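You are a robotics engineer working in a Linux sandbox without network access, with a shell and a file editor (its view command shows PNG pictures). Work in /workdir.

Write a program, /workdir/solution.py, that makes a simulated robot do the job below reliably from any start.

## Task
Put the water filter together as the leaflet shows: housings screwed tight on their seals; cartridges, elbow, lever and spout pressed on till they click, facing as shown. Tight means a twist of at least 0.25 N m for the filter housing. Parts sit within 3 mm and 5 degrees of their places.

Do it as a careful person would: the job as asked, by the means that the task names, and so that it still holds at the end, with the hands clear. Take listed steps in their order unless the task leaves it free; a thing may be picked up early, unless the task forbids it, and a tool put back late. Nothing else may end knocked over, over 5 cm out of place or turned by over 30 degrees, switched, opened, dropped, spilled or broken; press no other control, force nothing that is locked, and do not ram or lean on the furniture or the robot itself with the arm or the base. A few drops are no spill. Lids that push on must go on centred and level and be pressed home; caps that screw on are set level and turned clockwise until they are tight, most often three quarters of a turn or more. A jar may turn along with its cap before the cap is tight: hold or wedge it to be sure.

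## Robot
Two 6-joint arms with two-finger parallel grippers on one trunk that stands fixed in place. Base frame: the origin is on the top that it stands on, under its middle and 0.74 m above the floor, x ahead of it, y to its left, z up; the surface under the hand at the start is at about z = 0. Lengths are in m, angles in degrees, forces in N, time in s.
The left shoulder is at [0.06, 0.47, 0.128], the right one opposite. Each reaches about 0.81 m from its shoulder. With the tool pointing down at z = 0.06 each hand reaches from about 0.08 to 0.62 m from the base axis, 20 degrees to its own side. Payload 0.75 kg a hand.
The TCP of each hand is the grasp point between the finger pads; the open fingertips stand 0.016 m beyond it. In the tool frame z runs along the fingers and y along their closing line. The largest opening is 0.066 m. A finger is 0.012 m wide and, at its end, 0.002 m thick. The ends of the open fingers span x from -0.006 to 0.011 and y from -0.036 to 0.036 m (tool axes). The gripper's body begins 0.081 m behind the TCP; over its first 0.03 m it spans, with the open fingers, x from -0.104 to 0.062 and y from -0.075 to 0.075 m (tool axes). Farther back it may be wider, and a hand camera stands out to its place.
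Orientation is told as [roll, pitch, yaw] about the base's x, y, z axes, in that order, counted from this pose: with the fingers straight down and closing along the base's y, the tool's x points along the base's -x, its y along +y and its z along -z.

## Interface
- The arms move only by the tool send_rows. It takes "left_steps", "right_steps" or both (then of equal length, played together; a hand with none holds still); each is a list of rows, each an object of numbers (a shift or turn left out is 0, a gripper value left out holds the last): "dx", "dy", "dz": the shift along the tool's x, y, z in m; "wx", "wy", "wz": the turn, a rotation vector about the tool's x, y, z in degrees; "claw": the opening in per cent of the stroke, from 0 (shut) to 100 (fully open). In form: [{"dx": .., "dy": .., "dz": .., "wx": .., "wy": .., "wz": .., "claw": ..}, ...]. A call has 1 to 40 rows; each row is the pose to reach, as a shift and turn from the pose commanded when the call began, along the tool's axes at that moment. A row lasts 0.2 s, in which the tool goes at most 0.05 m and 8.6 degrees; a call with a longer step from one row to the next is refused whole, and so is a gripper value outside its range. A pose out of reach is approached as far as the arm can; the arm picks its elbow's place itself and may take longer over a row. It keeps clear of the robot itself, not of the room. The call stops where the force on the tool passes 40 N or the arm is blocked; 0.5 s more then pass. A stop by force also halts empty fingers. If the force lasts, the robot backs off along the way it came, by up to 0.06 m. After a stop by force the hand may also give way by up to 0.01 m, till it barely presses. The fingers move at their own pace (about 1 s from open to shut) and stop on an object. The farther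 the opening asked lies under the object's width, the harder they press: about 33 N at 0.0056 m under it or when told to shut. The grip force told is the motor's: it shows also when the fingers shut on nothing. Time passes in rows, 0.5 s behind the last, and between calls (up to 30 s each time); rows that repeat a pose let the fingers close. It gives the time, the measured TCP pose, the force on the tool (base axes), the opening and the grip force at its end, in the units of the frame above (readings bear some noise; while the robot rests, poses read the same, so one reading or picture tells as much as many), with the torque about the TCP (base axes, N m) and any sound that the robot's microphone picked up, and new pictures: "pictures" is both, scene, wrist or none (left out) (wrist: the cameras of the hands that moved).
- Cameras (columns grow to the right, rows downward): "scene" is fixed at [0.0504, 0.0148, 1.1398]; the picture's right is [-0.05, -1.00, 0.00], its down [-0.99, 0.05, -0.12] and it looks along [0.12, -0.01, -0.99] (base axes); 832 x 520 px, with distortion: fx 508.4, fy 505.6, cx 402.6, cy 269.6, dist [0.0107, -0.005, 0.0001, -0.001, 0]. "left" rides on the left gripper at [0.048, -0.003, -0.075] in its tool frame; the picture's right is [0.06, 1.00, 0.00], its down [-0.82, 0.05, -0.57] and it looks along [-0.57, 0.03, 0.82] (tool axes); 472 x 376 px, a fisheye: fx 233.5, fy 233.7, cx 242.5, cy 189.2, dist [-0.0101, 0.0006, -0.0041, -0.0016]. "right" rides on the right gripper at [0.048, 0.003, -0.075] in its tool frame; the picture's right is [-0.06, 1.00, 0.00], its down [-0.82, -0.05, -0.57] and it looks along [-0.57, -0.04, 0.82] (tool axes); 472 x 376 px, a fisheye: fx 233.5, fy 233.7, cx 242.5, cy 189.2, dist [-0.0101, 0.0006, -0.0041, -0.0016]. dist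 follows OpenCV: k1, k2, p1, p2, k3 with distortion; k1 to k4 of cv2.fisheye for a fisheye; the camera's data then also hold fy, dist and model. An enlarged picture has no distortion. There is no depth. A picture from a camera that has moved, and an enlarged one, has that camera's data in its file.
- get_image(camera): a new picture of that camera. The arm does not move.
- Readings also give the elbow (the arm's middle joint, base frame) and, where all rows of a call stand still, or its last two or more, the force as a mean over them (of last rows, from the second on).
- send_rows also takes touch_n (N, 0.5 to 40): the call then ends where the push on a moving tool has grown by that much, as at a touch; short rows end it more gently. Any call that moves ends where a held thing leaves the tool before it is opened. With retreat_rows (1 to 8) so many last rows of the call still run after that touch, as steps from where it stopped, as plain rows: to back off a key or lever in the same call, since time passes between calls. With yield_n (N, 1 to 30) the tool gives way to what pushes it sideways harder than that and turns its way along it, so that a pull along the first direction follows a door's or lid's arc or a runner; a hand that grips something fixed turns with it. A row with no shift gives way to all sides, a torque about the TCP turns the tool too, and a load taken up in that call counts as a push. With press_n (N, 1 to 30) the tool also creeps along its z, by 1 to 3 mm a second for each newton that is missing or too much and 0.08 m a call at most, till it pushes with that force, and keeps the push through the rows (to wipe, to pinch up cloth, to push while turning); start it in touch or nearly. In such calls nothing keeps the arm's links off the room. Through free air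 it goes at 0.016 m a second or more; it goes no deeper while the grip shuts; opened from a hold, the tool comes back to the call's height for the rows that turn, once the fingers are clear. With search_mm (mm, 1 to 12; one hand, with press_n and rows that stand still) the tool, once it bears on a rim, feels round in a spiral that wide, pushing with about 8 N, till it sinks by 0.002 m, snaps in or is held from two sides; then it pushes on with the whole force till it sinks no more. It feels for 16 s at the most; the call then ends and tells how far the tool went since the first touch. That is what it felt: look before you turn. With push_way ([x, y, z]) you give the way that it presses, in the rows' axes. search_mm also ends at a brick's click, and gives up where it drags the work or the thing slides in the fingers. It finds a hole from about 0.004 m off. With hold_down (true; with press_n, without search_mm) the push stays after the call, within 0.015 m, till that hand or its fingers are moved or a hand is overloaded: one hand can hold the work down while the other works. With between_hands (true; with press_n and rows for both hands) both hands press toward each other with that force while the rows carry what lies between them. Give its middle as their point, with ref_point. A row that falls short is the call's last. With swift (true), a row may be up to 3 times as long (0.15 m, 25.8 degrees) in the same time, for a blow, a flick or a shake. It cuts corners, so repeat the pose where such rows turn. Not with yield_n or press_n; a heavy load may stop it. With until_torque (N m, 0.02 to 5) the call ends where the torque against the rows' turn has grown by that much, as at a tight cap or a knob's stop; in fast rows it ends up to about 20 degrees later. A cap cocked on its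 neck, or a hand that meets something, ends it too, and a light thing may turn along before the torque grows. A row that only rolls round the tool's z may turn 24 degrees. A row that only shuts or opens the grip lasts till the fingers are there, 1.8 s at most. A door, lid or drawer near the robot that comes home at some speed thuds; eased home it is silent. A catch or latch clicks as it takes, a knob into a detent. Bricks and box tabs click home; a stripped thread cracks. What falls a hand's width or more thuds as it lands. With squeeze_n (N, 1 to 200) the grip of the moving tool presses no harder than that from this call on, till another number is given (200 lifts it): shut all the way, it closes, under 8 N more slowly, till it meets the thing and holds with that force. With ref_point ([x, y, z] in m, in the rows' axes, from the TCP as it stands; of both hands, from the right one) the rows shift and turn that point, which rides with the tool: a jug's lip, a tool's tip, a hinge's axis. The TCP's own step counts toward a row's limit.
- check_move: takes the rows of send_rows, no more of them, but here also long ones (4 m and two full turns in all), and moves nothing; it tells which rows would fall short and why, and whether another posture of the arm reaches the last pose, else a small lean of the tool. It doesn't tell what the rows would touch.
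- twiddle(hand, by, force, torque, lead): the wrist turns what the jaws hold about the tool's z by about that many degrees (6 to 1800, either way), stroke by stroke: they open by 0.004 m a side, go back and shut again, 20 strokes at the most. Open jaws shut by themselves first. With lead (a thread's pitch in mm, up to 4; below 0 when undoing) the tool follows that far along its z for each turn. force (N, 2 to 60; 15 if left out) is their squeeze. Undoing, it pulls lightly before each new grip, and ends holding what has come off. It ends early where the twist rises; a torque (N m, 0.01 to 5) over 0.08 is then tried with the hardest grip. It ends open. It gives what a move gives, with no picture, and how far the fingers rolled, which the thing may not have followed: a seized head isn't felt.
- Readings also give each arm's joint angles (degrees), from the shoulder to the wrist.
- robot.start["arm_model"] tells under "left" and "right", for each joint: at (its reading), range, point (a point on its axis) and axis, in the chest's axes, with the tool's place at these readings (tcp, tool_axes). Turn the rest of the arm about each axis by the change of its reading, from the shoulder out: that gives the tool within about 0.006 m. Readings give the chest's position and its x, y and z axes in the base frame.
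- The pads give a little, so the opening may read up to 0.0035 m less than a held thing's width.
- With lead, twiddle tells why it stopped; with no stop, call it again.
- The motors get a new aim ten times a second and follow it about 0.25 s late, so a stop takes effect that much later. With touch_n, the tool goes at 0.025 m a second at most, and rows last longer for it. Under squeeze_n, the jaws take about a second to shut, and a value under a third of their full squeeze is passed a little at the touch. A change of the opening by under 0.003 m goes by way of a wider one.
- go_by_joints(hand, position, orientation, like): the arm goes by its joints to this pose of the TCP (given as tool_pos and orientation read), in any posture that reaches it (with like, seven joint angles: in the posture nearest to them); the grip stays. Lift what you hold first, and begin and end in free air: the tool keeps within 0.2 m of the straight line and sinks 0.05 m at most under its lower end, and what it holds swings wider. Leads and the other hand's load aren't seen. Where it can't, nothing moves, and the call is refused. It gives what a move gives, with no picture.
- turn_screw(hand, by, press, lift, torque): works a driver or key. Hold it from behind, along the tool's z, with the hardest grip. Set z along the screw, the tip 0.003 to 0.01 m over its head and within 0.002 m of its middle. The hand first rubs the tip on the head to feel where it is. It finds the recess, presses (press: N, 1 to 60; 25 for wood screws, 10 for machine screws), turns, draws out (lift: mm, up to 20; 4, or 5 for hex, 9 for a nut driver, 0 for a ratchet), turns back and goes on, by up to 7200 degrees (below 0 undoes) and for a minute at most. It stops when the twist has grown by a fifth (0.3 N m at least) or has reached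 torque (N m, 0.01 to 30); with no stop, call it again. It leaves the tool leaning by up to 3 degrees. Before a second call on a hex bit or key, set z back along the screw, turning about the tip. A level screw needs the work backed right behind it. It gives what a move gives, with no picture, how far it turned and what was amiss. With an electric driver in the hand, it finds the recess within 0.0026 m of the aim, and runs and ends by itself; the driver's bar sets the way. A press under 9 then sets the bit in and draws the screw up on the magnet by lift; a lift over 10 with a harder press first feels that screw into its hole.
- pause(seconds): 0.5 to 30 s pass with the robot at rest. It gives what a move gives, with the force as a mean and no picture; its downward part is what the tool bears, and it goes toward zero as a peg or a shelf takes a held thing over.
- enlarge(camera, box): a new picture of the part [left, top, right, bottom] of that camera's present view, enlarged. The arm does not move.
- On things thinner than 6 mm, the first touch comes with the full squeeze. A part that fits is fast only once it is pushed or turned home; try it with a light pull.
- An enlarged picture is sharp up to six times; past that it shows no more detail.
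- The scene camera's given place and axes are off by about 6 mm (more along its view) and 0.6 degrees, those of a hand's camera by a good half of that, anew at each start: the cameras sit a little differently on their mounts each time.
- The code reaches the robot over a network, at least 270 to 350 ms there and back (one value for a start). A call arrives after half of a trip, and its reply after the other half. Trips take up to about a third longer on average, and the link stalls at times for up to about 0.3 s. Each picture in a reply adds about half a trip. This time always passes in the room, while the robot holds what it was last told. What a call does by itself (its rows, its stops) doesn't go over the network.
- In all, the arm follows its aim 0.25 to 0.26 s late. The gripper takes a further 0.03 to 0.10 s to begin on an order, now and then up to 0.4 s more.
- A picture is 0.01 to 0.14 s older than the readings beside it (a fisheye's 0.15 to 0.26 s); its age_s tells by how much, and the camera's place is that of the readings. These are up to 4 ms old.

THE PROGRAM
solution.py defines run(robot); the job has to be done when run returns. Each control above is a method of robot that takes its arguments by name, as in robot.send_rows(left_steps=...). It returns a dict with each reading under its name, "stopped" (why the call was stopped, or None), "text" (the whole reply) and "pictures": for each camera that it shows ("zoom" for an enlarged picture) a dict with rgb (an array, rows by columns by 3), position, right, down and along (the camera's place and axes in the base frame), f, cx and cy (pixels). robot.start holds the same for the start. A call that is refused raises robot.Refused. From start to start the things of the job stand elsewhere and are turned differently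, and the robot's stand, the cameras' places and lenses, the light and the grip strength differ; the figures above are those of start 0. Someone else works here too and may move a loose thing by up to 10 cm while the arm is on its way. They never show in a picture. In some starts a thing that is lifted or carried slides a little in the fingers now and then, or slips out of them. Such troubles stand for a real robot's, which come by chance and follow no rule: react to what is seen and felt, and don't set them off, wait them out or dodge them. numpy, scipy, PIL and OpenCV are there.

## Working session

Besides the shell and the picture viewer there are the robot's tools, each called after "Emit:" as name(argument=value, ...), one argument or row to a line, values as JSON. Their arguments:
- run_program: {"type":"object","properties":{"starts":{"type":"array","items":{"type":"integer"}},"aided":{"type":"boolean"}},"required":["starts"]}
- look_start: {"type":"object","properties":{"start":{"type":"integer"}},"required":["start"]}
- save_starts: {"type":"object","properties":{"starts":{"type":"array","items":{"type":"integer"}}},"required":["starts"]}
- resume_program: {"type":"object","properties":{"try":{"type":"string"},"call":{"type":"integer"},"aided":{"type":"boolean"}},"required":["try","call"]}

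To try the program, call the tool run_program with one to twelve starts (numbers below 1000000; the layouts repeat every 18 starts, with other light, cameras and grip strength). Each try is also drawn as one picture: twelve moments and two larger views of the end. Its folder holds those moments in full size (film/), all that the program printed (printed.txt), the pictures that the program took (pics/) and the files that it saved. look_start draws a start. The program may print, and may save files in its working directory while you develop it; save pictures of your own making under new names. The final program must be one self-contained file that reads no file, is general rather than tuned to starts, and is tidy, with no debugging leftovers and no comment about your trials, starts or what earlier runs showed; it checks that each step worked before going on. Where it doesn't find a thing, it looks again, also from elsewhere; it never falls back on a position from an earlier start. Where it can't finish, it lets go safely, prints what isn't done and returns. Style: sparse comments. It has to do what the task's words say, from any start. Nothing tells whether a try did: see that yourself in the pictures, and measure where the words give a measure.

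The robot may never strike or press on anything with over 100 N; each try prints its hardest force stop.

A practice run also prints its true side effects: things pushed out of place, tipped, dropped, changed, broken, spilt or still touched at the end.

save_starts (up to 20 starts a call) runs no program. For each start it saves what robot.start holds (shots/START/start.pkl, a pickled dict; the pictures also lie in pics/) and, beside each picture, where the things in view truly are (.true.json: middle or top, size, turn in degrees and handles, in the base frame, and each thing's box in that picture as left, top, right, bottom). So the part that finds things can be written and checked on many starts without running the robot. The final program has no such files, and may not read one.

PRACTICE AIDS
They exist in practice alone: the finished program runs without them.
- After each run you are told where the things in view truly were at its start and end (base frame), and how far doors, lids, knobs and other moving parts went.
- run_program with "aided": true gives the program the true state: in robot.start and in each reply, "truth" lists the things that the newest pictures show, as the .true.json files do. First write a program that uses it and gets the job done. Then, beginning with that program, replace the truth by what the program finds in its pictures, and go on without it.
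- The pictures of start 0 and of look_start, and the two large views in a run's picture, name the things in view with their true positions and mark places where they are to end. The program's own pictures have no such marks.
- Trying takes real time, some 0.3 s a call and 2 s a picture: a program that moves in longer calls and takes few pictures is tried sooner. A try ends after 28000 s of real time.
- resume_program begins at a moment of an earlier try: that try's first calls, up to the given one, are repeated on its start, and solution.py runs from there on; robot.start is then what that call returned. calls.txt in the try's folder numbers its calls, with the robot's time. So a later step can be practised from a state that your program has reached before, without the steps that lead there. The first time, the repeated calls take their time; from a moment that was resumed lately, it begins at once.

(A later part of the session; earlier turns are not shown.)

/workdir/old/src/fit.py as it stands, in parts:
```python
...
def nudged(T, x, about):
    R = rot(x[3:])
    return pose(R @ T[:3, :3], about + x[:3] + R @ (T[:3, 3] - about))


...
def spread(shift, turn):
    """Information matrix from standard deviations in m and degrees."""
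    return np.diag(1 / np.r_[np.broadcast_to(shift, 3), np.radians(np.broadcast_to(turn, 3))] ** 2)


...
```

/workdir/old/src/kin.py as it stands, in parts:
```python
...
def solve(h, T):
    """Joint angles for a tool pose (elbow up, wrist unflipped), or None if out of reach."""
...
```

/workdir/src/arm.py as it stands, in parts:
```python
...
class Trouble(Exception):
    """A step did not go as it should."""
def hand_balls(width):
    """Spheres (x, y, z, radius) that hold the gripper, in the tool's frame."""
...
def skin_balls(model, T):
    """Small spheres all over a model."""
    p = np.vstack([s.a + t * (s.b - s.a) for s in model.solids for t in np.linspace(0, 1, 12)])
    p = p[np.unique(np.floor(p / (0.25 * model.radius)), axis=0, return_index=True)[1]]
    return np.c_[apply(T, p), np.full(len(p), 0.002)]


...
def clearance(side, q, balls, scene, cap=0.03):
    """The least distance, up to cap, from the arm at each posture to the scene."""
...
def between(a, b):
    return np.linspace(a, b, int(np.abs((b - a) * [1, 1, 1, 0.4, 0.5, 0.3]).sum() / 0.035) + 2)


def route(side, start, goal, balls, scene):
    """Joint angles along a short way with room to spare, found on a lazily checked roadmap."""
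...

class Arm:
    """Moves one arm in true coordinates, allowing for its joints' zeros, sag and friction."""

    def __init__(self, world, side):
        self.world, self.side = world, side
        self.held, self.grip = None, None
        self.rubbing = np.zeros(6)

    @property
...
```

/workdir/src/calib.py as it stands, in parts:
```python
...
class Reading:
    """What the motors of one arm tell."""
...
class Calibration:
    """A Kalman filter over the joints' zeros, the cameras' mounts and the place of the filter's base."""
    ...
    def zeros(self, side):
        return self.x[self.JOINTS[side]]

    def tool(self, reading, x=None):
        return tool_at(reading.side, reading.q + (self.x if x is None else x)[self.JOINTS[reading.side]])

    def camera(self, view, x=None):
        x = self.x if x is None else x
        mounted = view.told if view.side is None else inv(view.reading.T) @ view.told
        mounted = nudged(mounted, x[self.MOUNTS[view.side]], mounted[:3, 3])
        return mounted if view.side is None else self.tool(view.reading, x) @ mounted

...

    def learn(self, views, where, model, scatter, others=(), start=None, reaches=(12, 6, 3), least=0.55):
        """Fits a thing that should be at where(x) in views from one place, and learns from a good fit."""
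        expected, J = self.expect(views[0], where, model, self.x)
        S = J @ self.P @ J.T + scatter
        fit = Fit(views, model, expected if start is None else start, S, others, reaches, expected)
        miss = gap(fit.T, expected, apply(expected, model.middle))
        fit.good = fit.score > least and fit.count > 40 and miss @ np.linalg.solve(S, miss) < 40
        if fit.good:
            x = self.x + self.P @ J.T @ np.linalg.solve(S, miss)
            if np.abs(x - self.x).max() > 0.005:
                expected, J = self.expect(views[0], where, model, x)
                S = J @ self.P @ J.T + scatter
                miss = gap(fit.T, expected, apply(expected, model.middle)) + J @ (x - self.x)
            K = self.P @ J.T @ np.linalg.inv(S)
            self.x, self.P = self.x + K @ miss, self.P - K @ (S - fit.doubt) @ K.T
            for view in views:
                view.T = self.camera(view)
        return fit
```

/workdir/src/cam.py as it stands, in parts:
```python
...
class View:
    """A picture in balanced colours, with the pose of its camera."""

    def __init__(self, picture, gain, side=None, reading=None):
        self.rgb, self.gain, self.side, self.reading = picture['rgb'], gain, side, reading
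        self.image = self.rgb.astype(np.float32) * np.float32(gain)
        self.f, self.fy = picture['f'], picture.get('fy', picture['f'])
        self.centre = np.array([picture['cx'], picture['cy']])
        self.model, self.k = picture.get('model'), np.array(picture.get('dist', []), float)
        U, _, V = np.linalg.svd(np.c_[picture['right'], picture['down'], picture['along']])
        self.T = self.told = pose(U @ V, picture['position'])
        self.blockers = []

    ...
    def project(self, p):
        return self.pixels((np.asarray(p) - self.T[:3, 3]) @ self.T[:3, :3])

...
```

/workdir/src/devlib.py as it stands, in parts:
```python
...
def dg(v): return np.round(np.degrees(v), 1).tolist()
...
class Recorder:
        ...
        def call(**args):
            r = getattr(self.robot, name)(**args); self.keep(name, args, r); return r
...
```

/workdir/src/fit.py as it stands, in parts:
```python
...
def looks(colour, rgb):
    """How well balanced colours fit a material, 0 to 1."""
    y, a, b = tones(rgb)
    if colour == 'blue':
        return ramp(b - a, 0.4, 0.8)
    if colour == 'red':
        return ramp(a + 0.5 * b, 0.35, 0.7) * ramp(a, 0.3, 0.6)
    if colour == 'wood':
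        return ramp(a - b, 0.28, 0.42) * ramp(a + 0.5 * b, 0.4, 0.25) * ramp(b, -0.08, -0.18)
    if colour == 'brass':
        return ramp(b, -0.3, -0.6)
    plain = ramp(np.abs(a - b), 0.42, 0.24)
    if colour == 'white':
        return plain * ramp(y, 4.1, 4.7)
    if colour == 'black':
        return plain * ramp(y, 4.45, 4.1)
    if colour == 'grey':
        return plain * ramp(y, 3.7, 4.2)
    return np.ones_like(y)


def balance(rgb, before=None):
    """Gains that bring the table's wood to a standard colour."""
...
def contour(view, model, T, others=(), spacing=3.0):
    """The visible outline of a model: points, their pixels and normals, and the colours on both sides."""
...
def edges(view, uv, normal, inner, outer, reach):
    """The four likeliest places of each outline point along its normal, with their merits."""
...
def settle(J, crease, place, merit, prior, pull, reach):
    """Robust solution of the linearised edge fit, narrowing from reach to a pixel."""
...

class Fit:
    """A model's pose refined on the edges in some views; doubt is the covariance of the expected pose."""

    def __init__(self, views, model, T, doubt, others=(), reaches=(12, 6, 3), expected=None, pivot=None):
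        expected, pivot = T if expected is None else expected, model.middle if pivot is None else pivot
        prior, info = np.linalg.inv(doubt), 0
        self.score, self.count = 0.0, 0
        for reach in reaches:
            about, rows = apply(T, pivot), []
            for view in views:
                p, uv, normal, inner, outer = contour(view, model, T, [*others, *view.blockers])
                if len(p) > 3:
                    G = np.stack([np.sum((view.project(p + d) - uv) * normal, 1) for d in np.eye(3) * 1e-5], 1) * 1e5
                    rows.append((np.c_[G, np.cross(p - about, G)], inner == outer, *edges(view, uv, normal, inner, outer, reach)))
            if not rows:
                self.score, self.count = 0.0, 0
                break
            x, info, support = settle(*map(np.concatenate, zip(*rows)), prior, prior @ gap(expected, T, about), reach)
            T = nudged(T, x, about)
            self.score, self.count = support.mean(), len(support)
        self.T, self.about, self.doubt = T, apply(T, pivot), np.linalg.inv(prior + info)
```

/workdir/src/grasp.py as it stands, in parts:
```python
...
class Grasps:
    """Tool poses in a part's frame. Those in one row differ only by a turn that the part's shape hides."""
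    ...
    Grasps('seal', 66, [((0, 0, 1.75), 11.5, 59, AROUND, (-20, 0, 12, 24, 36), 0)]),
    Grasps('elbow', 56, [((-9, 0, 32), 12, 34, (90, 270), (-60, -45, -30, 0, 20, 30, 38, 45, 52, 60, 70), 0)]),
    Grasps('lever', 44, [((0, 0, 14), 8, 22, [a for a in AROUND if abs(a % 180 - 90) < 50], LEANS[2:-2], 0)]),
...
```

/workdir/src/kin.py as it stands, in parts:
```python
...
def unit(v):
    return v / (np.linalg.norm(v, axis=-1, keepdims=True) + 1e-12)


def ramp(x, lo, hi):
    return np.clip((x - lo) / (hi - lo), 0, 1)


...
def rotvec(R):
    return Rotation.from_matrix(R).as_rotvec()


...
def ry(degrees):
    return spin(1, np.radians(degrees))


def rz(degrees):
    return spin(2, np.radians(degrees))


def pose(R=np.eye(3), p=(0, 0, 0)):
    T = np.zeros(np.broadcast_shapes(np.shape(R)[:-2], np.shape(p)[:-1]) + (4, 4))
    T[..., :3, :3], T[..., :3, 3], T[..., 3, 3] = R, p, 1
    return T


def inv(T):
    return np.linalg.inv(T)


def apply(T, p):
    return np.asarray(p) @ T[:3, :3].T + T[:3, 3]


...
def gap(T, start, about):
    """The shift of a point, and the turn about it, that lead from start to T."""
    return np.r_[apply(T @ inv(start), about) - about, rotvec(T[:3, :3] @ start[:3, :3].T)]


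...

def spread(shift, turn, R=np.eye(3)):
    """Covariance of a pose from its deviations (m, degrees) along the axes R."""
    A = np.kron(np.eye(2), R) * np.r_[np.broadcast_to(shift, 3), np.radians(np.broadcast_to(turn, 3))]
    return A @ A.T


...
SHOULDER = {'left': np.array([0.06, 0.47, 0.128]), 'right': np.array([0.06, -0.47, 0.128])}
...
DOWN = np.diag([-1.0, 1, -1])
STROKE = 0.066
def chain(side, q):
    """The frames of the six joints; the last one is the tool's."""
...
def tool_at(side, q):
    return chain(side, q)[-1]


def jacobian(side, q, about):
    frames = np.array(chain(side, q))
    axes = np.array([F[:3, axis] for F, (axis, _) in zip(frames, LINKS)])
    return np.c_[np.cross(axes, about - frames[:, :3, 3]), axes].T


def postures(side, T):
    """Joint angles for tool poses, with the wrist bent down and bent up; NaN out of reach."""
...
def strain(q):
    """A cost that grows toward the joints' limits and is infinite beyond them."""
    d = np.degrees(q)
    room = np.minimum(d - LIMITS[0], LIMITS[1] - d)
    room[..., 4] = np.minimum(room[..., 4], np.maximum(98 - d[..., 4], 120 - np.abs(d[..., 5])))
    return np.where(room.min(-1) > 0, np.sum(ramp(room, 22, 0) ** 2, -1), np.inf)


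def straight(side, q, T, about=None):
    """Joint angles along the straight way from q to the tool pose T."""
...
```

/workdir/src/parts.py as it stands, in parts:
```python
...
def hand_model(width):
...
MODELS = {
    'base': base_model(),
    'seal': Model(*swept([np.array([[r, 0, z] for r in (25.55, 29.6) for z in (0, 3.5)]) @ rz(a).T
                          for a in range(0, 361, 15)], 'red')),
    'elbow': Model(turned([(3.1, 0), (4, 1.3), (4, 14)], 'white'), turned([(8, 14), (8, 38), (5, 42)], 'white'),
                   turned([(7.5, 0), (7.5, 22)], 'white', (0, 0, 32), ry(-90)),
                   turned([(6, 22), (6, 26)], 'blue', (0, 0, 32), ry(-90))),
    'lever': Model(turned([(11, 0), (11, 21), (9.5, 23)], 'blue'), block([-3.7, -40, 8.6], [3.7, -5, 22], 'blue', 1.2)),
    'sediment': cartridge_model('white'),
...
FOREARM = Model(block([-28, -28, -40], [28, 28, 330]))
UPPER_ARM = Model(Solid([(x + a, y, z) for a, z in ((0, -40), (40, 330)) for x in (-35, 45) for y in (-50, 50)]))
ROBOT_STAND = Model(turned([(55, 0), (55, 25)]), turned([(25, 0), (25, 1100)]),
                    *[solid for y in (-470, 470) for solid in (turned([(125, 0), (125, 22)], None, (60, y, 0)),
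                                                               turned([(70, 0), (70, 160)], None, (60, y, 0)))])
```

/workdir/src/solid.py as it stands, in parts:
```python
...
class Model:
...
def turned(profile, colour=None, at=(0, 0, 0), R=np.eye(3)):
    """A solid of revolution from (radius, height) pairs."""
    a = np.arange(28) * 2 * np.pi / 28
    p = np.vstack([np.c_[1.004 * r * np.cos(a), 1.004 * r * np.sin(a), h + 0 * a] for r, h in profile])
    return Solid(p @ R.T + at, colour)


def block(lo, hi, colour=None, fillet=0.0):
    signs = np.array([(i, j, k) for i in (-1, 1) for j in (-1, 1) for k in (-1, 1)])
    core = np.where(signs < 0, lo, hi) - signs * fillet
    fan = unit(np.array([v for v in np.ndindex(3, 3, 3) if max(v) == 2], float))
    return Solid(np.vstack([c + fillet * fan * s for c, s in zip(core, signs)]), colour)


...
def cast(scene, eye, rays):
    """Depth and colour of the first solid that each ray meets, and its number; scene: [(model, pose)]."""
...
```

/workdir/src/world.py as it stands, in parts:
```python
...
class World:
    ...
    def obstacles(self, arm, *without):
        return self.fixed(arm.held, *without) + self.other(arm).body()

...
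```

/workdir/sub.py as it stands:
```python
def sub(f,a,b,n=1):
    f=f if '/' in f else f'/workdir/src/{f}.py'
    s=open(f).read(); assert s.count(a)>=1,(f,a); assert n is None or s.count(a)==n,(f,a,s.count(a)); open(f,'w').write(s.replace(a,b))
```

View /workdir/tmp/a.png

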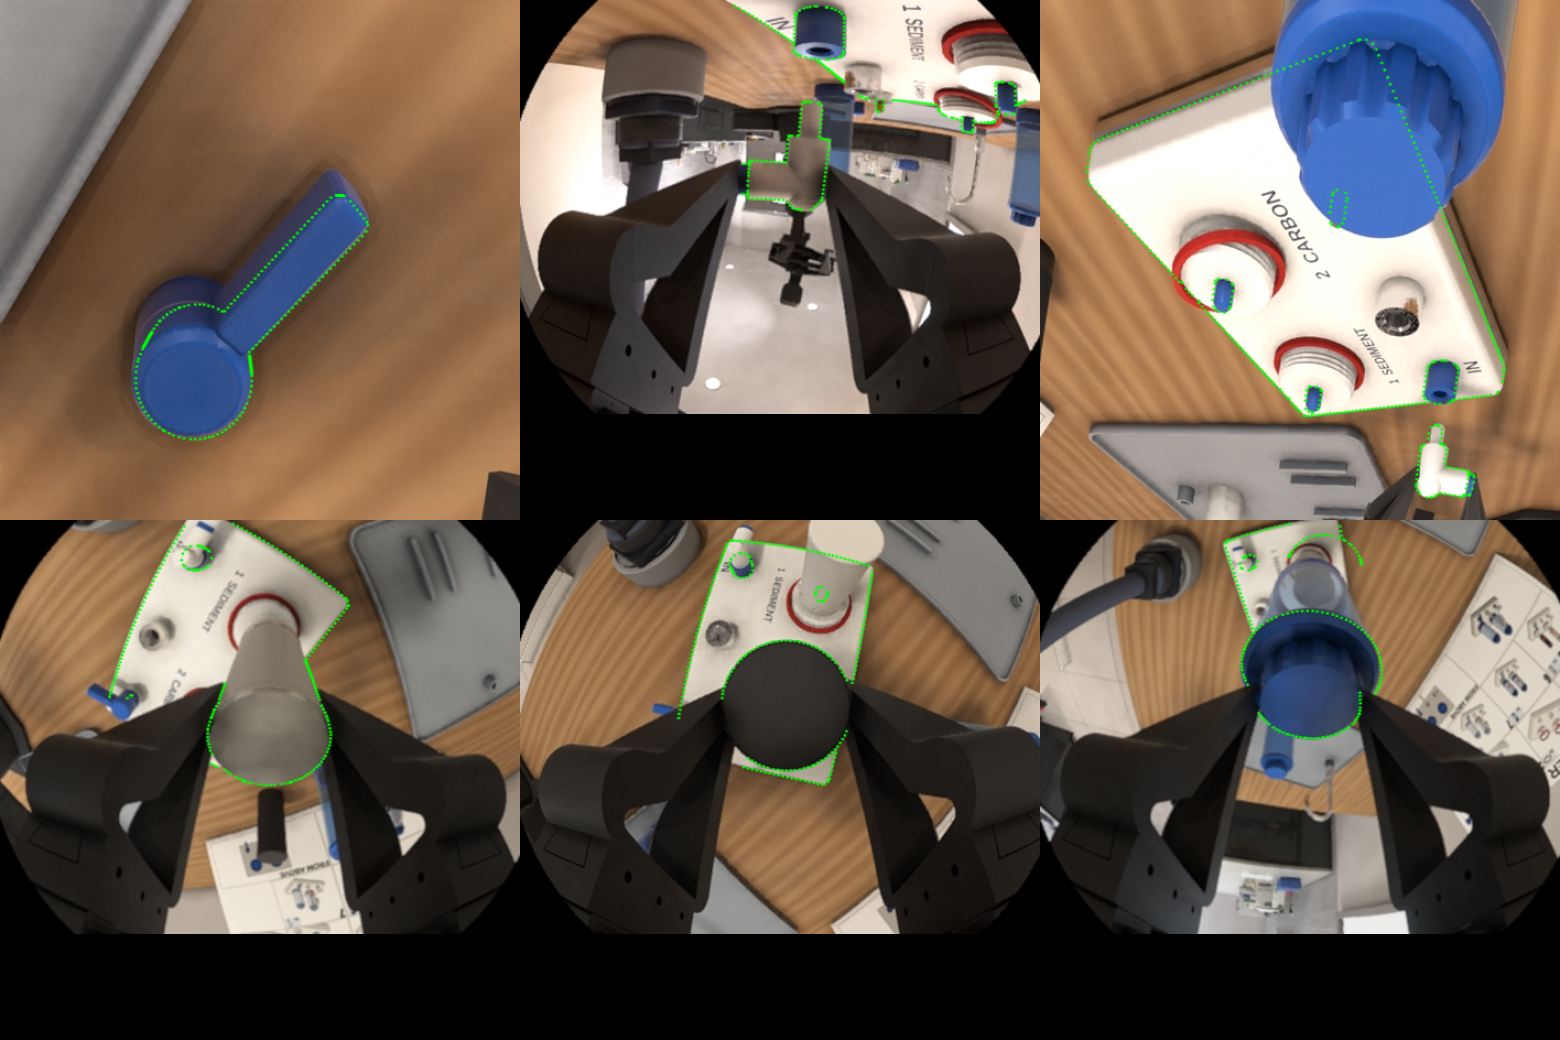

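```bash
cd /workdir && python - <<'E'
s=open('src/arm.py').read()
s=s[:s.index('class Arm:')]+'''STIFFNESS = np.array([165, 230, 300, 59, 130, 17])


class Arm:
    """Moves one arm in true coordinates, allowing for its joints' zeros, sag and friction."""

    def __init__(self, world, side):
        self.world, self.side = world, side
        self.held, self.grip = None, None
        self.aim, self.loaded = self.reading.q, False

    @property
    def reading(self):
        return self.world.readings[self.side]

    @property
    def q(self):
        return self.reading.q + self.world.calibration.zeros(self.side)

    @property
    def T(self):
        return tool_at(self.side, self.q)

    @property
    def rubbing(self):
        """Where each joint stands within its dead band, from -1 to 1."""
        sag, friction = self.sag_and_friction(self.q)
        return np.clip((self.aim - self.reading.q - sag) / friction, -1, 1)

    def balls(self):
        hand = hand_balls(self.reading.width)
        return np.vstack([hand, skin_balls(self.held.model, self.grip)]) if self.held else hand

    def body(self):
        frames = chain(self.side, self.q)
        return [(hand_model(round(self.reading.width, 4)), frames[5]), (FOREARM, frames[2]), (UPPER_ARM, frames[1])]

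    def sag_and_friction(self, q):
        reach = np.linalg.norm((chain(self.side, q)[4][..., :3, 3] - SHOULDER[self.side])[..., :2], axis=-1)[..., None]
        return (np.radians([0.02, 0.05, -0.3, 0, 0, 0] + reach * [0, -2.9, 0, 0, 0, 0]),
                np.radians([0.12, 0.52, 0.3, 0.06, 0.17, 0.2] + reach * [0, 1.1, 0, 0, 0, 0]))

    def send(self, rows, **options):
        reply = self.world.call('send_rows', **{self.side + '_steps': rows}, **options)
        if reply['stopped']:
            self.aim, self.loaded = self.reading.q, False
        return reply

    def follow(self, path, speed=1.0, push=0.0, **options):
        """Moves through joint angles, pressing down with a force that builds up at the first of them."""
        sag, friction = self.sag_and_friction(np.vstack([self.q, path]))
        if not self.loaded:
            slack = friction[0] + np.radians(0.3)
            self.aim = self.reading.q + np.clip(self.aim - self.reading.q, sag[0] - slack, sag[0] + slack)
        rubbing, aims = self.rubbing, [self.aim]
        for q, step, droop, drag in zip(path, np.diff(np.vstack([self.q, path]), axis=0), sag[1:], friction[1:]):
            rubbing = np.where(np.abs(step) > 3e-4, np.sign(step), rubbing)
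            give = push and -push * jacobian(self.side, q, tool_at(self.side, q)[:3, 3])[2] / STIFFNESS
            aims.append(q - self.world.calibration.zeros(self.side) + droop + drag * rubbing + give)
        self.loaded = push > 0
        return self.drive(np.vstack([between(a, b) for a, b in zip(aims, aims[1:])]), speed, **options)

    def drive(self, aims, speed, **options):
        T = tool_at(self.side, aims)
        D = inv(T[:-1]) @ T[1:]
        effort = np.max([np.linalg.norm(D[:, :3, 3], axis=1) / 0.035, np.linalg.norm(rotvec(D[:, :3, :3]), axis=1) / 0.125,
                         np.abs(np.diff(aims, axis=0)).max(1) / 0.16], 0) / speed
        done = np.r_[0, np.cumsum(effort + 1e-9)]
        parts = np.linspace(0, done[-1], int(done[-1] / 36) + 2)
        for begin, end in zip(parts, parts[1:]):
            count = int(end - begin + min(3, 2 + end - begin))
            pace = np.minimum(3, np.minimum(np.arange(count) + 1, count - np.arange(count)))
            at = begin + (end - begin) * np.r_[0, np.cumsum(pace), pace.sum()] / pace.sum()
            q = np.stack([np.interp(at, done, joint) for joint in aims.T], 1)
            T, self.aim = tool_at(self.side, q), q[-1]
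            rows = [dict(zip(('dx', 'dy', 'dz', 'wx', 'wy', 'wz'), np.r_[D[:3, 3], np.degrees(rotvec(D[:3, :3]))].tolist()))
                    for D in inv(T[0]) @ T[1:]]
            reply = self.send(rows, **options)
            if reply['stopped']:
                break
        return reply

    def run(self, path, speed=1.0, push=0.0):
        if np.isnan(path).any():
            raise Trouble('out of the %s arm\\'s reach' % self.side)
        reply = self.follow(path, speed, push)
        if reply['stopped']:
            raise Trouble('the %s arm was %s' % (self.side, reply['stopped']))
        return reply

    def slide(self, T, speed=0.5, push=0.0):
        return self.run(straight(self.side, self.q, T)[1:], speed, push)

    def travel(self, q):
        self.run(route(self.side, self.q, q, self.balls(), self.world.obstacles(self)), 0.7 if self.held else 1.0)

    def trim(self, T, about=None, within=0.0009, tries=4):
        """Corrects the last millimetres with the joints that follow best; tells what is left."""
        about = T[:3, 3] if about is None else about
        weight = np.array([1, 1, 0.5, 0.04, 0.04, 0.04])
        for left in range(tries, -1, -1):
            miss = weight * gap(self.T, T, about)
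            if np.linalg.norm(miss) < within or not left:
                return np.linalg.norm(miss)
            J = weight[:, None] * jacobian(self.side, self.q, about)
            step = -np.linalg.solve(J.T @ J + 1e-5 * np.eye(6), J.T @ miss)
            stiff = np.where(step * self.rubbing < 0, [0.02, 0.25, 0.06, 0.01, 0.015, 0.005], 0.005)
            step = -np.linalg.solve(J.T @ J + np.diag(stiff ** 2), J.T @ miss)
            sag, friction = self.sag_and_friction(self.q)
            step += friction * (np.sign(step) - self.rubbing) * ramp(np.abs(step), 0.2 * friction, 0.6 * friction)
            if self.drive(np.array([self.aim, self.aim + 0.85 * step]), 0.5)['stopped']:
                raise Trouble('the %s arm met something' % self.side)

    def claw(self, width, **options):
        return self.send([{'claw': float(np.clip(100 * width / STROKE, 0, 100))}], **options)
'''
open('src/arm.py','w').write(s)
from sub import sub
sub('parts', """    'lever': Model(turned([(11, 0), (11, 21), (9.5, 23)], 'blue'), block([-3.7, -40, 8.6], [3.7, -5, 22], 'blue', 1.2)),""",
"""    'lever': Model(turned([(11, 0), (11, 21), (9.5, 23)], 'blue'), block([-3.7, -40, 8.6], [3.7, -5, 22], 'blue', 1.2)),""")
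sub('fit', "return ramp(b - a, 0.4, 0.8)", "return ramp(b - a, 0.25, 0.65)")
E
grep -n "heard\|click" runs/008_start17/dev.txt | cut -c1-200 | head; python - <<'E'
import pickle
f=open('/workdir/runs/008_start17/log.pkl','rb')
while True:
    try: l=pickle.load(f)
    except: break
    if 'snap' in l.get('text',''): print(l['text'][:900]); print(l.keys()); break
E
```

```text
140:[122 207s] send_rows {'press_n': 6, 'push_way': [0.8535616624435989, -0.04768926372480596, 0.5188046092045692]} head pan, tilt: [3.0, 54.4] | heard: snap
148:[130 220s] send_rows {'press_n': 30, 'push_way': [0.862786820219764, -0.06096415210817213, 0.5018787453287898]} head pan, tilt: [3.0, 54.4] | heard: pop | stops so far: 1, the hardest at 40 N | st
192:[168 284s] send_rows {'press_n': 10, 'push_way': [0.2430151223060326, 0.04100151815881549, 0.9691555735996448]} head pan, tilt: [3.0, 54.4] | heard: snap | stops so far: 1, the hardest at 40 N
299:[263 435s] send_rows {'press_n': 15, 'push_way': [-0.5036383986196135, 0.007444941784113238, 0.8638824782791363]} head pan, tilt: [3.0, 54.4] | heard: snap | stops so far: 1, the hardest at 40 N
339:[298 492s] send_rows {} head pan, tilt: [3.0, 54.4] | heard: snap | stops so far: 1, the hardest at 40 N
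t: 207.4
left_tool_pos: [0.1228, 0.0335, 0.0637]
left_orientation: [5.7, -56.2, -159.5]
left_wrist_force: [2.8, -3.5, 10.6]
left_mean force: [1.19, -2.83, 7.99]
left_wrist_torque: [0.21, 0.04, -0.3]
left_gripper_width: 0.0331
left_grasp_force: 27.2
left_joint angles: [59.7, 26.9, 0.0, 103.5, 61.6, 71.0, -130.3]
left_elbow: [0.1548, 0.3043, 0.3698]
right_tool_pos: [0.0937, -0.3274, 0.3629]
right_orientation: [32.3, -39.0, 31.4]
right_wrist_force: [-0.4, -0.2, -0.9]
right_mean force: [-0.15, -0.06, 0.03]
right_wrist_torque: [0.03, -0.04, 0.02]
right_gripper_width: 0.0661
right_grasp_force: 0.1
right_joint angles: [74.9, -63.9, 0.0, 116.9, 1.3, 78.2, 32.0]
right_elbow: [-0.0031, -0.7052, 0.3164]
left joints allow a turn about the tool's z of: [40.0, -300.0]
chest position: [0.0001, -0.0002, 0.1278]
chest axes: [[1.0, 0.0, 0.0], [0.0, 1.0, 0.0], [0.0, 0.0, 1.0]]
head pan, tilt: [3.0, 54.4]
h
dict_keys(['stopped', 'text', 't', 'left_tool_pos', 'left_orientation', 'left_wrist_force', 'left_mean force', 'left_wrist_torque', 'left_gripper_width', 'left_grasp_force', 'left_joint angles', 'left_elbow', 'right_tool_pos', 'right_orientation', 'right_wrist_force', 'right_mean force', 'right_wrist_torque', 'right_gripper_width', 'right_grasp_force', 'right_joint angles', 'right_elbow', "left joints allow a turn about the tool's z of", 'chest position', 'chest axes', 'head pan, tilt', 'heard', 'truth', 'pics', 'call', 'args', 'cpu'])
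```

```bash
cd /workdir && python - <<'E'
from sub import sub
# ---- views: optional shrinking
sub('cam', """    def __init__(self, picture, gain, side=None, reading=None):
        self.rgb, self.gain, self.side, self.reading = picture['rgb'], gain, side, reading
        self.image = self.rgb.astype(np.float32) * np.float32(gain)
        self.f, self.fy = picture['f'], picture.get('fy', picture['f'])
        self.centre = np.array([picture['cx'], picture['cy']])
""", """    def __init__(self, picture, gain, side=None, reading=None, scale=1.0):
        self.rgb, self.side, self.reading = picture['rgb'], side, reading
        if scale < 1:
            self.rgb = cv2.resize(self.rgb, None, fx=scale, fy=scale, interpolation=cv2.INTER_AREA)
        self.image = self.rgb.astype(np.float32) * np.float32(gain)
        self.f, self.fy = scale * picture['f'], scale * picture.get('fy', picture['f'])
        self.centre = scale * (np.array([picture['cx'], picture['cy']]) + 0.5) - 0.5
""")
s=open('src/fit.py').read()
s=s[:s.index('class Fit:')]+'''class Fit:
    """A model's pose refined on the edges in some views; doubt is the covariance of the expected pose."""

    def __init__(self, views, model, expected, doubt, others=(), start=None, widest=40):
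        T, prior, info, reach = expected if start is None else start, np.linalg.inv(doubt), 0, None
        for passes in range(6):
            about, found = apply(T, model.middle), []
            for view in views:
                p, uv, normal, inner, outer = contour(view, model, T, [*others, *view.blockers])
                if len(p) > 3:
                    G = np.stack([np.sum((view.project(p + d) - uv) * normal, 1) for d in np.eye(3) * 1e-5], 1) * 1e5
                    found.append((np.c_[G, np.cross(p - about, G)], view, uv, normal, inner, outer))
            if not found:
                self.score, self.count = 0.0, 0
                break
            J = np.vstack([row[0] for row in found])
            reach = (reach + 1) // 2 if reach else int(np.clip(2.5 * np.sqrt(np.sum(J @ doubt * J, 1).max()), 6, widest))
            rows = [(row[4] == row[5], *edges(*row[1:], max(reach, 4))) for row in found]
            x, info, support = settle(J, *map(np.concatenate, zip(*rows)), prior, prior @ gap(expected, T, about), max(reach, 4))
            T, self.score, self.count = nudged(T, x, about), support.mean() if len(support) else 0.0, len(support)
            if reach <= 5 and passes:
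                break
        self.T, self.doubt = T, np.linalg.inv(prior + info)
        self.miss = gap(T, expected, apply(expected, model.middle))
        self.surprise = self.miss @ prior @ self.miss
'''
open('src/fit.py','w').write(s)
sub('calib', """others=(), start=None, reaches=(12, 6, 3), least=0.55):""", """others=(), start=None, least=0.6):""")
sub('calib', """        fit = Fit(views, model, expected if start is None else start, S, others, reaches, expected)
        miss = gap(fit.T, expected, apply(expected, model.middle))
        fit.good = fit.score > least and fit.count > 40 and miss @ np.linalg.solve(S, miss) < 40
""", """        fit = Fit(views, model, expected, S, others, start)
        miss, fit.good = fit.miss, fit.score > least and fit.count > 40 and fit.surprise < 40
""")
sub('calib', """            for view in views:
                view.T = self.camera(view)
        return fit""", """            fit.in_camera = inv(views[0].T) @ fit.T
            for view in views:
                view.T = self.camera(view)
        return fit""")
sub('kin', '''def spread(shift, turn, R=np.eye(3)):
    """Covariance of a pose from its deviations (m, degrees) along the axes R."""
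    A = np.kron(np.eye(2), R) * np.r_[np.broadcast_to(shift, 3), np.radians(np.broadcast_to(turn, 3))]
    return A @ A.T''', '''def spread(shift, turn, R=np.eye(3), arm=np.zeros(3)):
    """Covariance of a pose from its deviations (m, degrees) along the axes R, at the end of an arm from the pivot."""
    A = np.kron(np.eye(2), R) * np.r_[np.broadcast_to(shift, 3), np.radians(np.broadcast_to(turn, 3))]
    A[:3] += np.cross(A[3:].T, arm).T
    return A @ A.T''')
sub('grasp', """    Grasps('elbow', 56, [((-9, 0, 32), 12, 34, (90, 270), (-60, -45, -30, 0, 20, 30, 38, 45, 52, 60, 70), 0)]),""",
"""    Grasps('elbow', 54, [((-9, 0, 32), 12, 34, (90, 270), (-60, -45, -30, 0, 20, 30, 38, 45, 52, 60, 70), 0.1),
                         ((-1, 0, 31), 9, 16, (0, 180), (-45, -30, -15, 0, 15, 30, 45), 0)]),""")
E
cat > src/world.py <<'E'


# ---- The world as the robot knows it

PARKED = {'left': np.radians([-12, -42, 100, 0, 75, 0]), 'right': np.radians([12, -42, 100, 0, 75, 0])}
HAND_CAMERA = np.array([0.048, 0, -0.075])


class Thing:
    """Something on the table. A part on the filter's base has a seat: its pose in the base's frame."""

    def __init__(self, kind, T):
        self.kind, self.model, self.T, self.seat = kind, MODELS[kind], T, None
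        self.doubt = spread(0.003, 3)

    @property
    def middle(self):
        return apply(self.T, self.model.middle)

    @property
    def corners(self):
        return apply(self.T, self.model.corners)

    def refine(self, views, others, scatter, start=None, least=0.6):
        """Fits the thing in views from one place, whose own error is scatter, and takes over a good fit."""
        S = self.doubt + scatter
        fit = Fit(views, self.model, self.T, S, others, start)
        fit.good = fit.score > least and fit.count > 20 and fit.surprise < 30
        if fit.good:
            K = self.doubt @ np.linalg.inv(S)
            self.T, self.doubt = nudged(self.T, K @ fit.miss, self.middle), self.doubt - K @ (S - fit.doubt) @ K.T
        return fit


class World:
    def __init__(self, robot):
        self.robot, self.calibration = robot, Calibration()
        self.readings = {side: Reading(side, robot.start) for side in SHOULDER}
        self.arms = {side: Arm(self, side) for side in SHOULDER}
        self.things, self.gains, self.sounds, self.rng = [], {}, [], np.random.default_rng(0)
        self.enclose(0.7, 0.58)

    def enclose(self, back, left):
        self.room = Model(block([-600, -1200, -300], [1200, 1200, 0]), block([1000 * back, -1200, 0], [1300, 1200, 1200]),
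                          block([-600, 1000 * left, 0], [1200, 1300, 1200]))

    def call(self, name, **arguments):
        reply = getattr(self.robot, name)(**arguments)
        for side in SHOULDER:
            if side + '_tool_pos' in reply:
                self.readings[side] = Reading(side, reply)
        self.sounds += re.findall('snap|click|pop|crack|thud', str(reply.get('heard', '')))
        return reply

    def other(self, arm):
        return next(other for other in self.arms.values() if other is not arm)

    def all(self, kind):
        return [thing for thing in self.things if thing.kind == kind]

    def scenery(self, *without):
        base = self.calibration.base()
        for thing in self.things:
            if thing.kind == 'base' or thing.seat is not None:
                thing.T = base if thing.seat is None else base @ thing.seat
        for arm in self.arms.values():
            if arm.held:
                arm.held.T = arm.T @ arm.grip
        return [(thing.model, thing.T) for thing in self.things if thing not in without]

    def fixed(self, *without):
        return [(self.room, pose()), (ROBOT_STAND, pose()), *self.scenery(*without)]

    def obstacles(self, arm, *without):
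        return self.fixed(arm.held, *without) + self.other(arm).body()

    def park(self, arm):
        if np.abs(arm.q - PARKED[arm.side]).max() > 0.15:
            arm.travel(PARKED[arm.side])

    def view(self, picture, side, scale=1.0):
        view = View(picture, self.gains[side], side, self.readings.get(side), scale)
        view.T = self.calibration.camera(view)
        for arm in self.arms.values():
            view.blockers += arm.body()[:1] if arm.side == side else arm.body()
        return view

    def look(self, side):
        picture, = self.call('get_image', camera=side or 'scene')['pictures'].values()
        self.gains[side] = balance(picture['rgb'], self.gains.get(side))
        return self.view(picture, side)

    def zoom(self, view, points, margin=12):
        """An enlarged picture of some points, no finer than the models are."""
        uv, size = view.project(points), np.array(view.rgb.shape[1::-1])
        lo, hi = np.clip(uv.min(0) - margin, 0, size - 40), np.clip(uv.max(0) + margin, 40, size)
        short = np.maximum(0, size / 6 - (hi - lo)) / 2
        box = np.r_[np.maximum(lo - short, 0), np.minimum(hi + short, size)].astype(int).tolist()
        picture = self.call('enlarge', camera=view.side or 'scene', box=box)['pictures']['zoom']
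        pixel = np.linalg.norm(np.mean(points, 0) - view.T[:3, 3]) / picture['f']
        return self.view(picture, view.side, min(1.0, pixel / 0.0002))

    def vantage(self, arm, points, distance, lean, without=(), dislike=None):
        """Takes a hand's camera to where it sees most of the points, with room around the arm."""
        count, uniform = 2000, self.rng.uniform
        R = rz(uniform(0, 360, count)) @ ry(uniform(*lean, count)) @ DOWN @ rz(uniform(0, 360, count)) @ ry(15)
        eyes = np.mean(points, 0) - uniform(*distance, (count, 1)) * (R @ ry(-15) @ Z)
        q = postures(arm.side, pose(R, eyes - R @ HAND_CAMERA))[0]
        cost = strain(q) + 9 * (q[:, 4] < 0.25) + 0.25 * np.linalg.norm((q - arm.q) * [1, 1, 1, 0.7, 0.7, 0.5], axis=1)
        cost += dislike(q, eyes) if dislike else 0
        order = np.argsort(np.nan_to_num(cost, nan=np.inf))[:150]
        order = order[cost[order] < 9]
        if len(order):
            order = order[clearance(arm.side, q[order], arm.balls(), self.obstacles(arm), 0.04) > 0.035][:60]
        if not len(order):
            raise Trouble('the %s hand has no place to look from' % arm.side)
        scene = self.scenery(*without) + self.other(arm).body() + [(ROBOT_STAND, pose())]
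        hidden = [np.mean(cast(scene, eye, unit(points - eye))[0] < np.linalg.norm(points - eye, axis=1) - 0.004)
                  for eye in eyes[order]]
        arm.travel(q[order[np.argmin(cost[order] + 4 * np.array(hidden))]])

    def sight_base(self, views, **options):
        base, = self.all('base')
        return self.calibration.learn(views, self.calibration.base, base.model, spread(0.0005, 0.2), self.scenery(base), **options)

    def sight_fingers(self, view):
        blockers, view.blockers = view.blockers, []
        fit = self.calibration.learn([view], lambda x: self.calibration.tool(view.reading, x),
                                     hand_model(round(view.reading.width, 4)), spread(0.0007, 0.2))
        view.blockers = blockers
        return fit

    def calibrate(self, arm):
        """Learns an arm's errors from steep, near looks at the base from different sides."""
        been = []

        def dislike(q, eyes):
            folded = np.linalg.norm(chain(arm.side, q)[4][:, :2, 3] - SHOULDER[arm.side][:2], axis=1) < 0.2
            return 9 * folded + sum(2 * ramp(np.linalg.norm(q - old, axis=1), 2, 0) for old in been)

        for _ in range(8):
            self.vantage(arm, apply(self.calibration.base(), BASE_MARKS), (0.22, 0.33), (0, 40), dislike=dislike)
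            view = self.look(arm.side)
            fit = self.sight_base([view])
            if fit.good:
                been.append(arm.q)
                fingers = len(been) in (1, 3) and self.sight_fingers(view)
                note('cal', arm.side, round(fit.score, 2), fit.count, fingers and fingers.good, dg(self.calibration.zeros(arm.side)))  #dev
            if len(been) == 4:
                return
        raise Trouble('the %s hand\'s camera does not find the base' % arm.side)
E
python - <<'E'
import sys; sys.path.insert(0,'/workdir')
from sub import sub
sub('kin','from functools import lru_cache','import re\nfrom functools import lru_cache')
sub('parts',"FOREARM = Model(","BASE_MARKS = np.array([(x, y, 0.033) for x in (-0.105, 0, 0.105) for y in (-0.07, 0, 0.07) if x or y])\nFOREARM = Model(")
E
```

```text
(no output)
```

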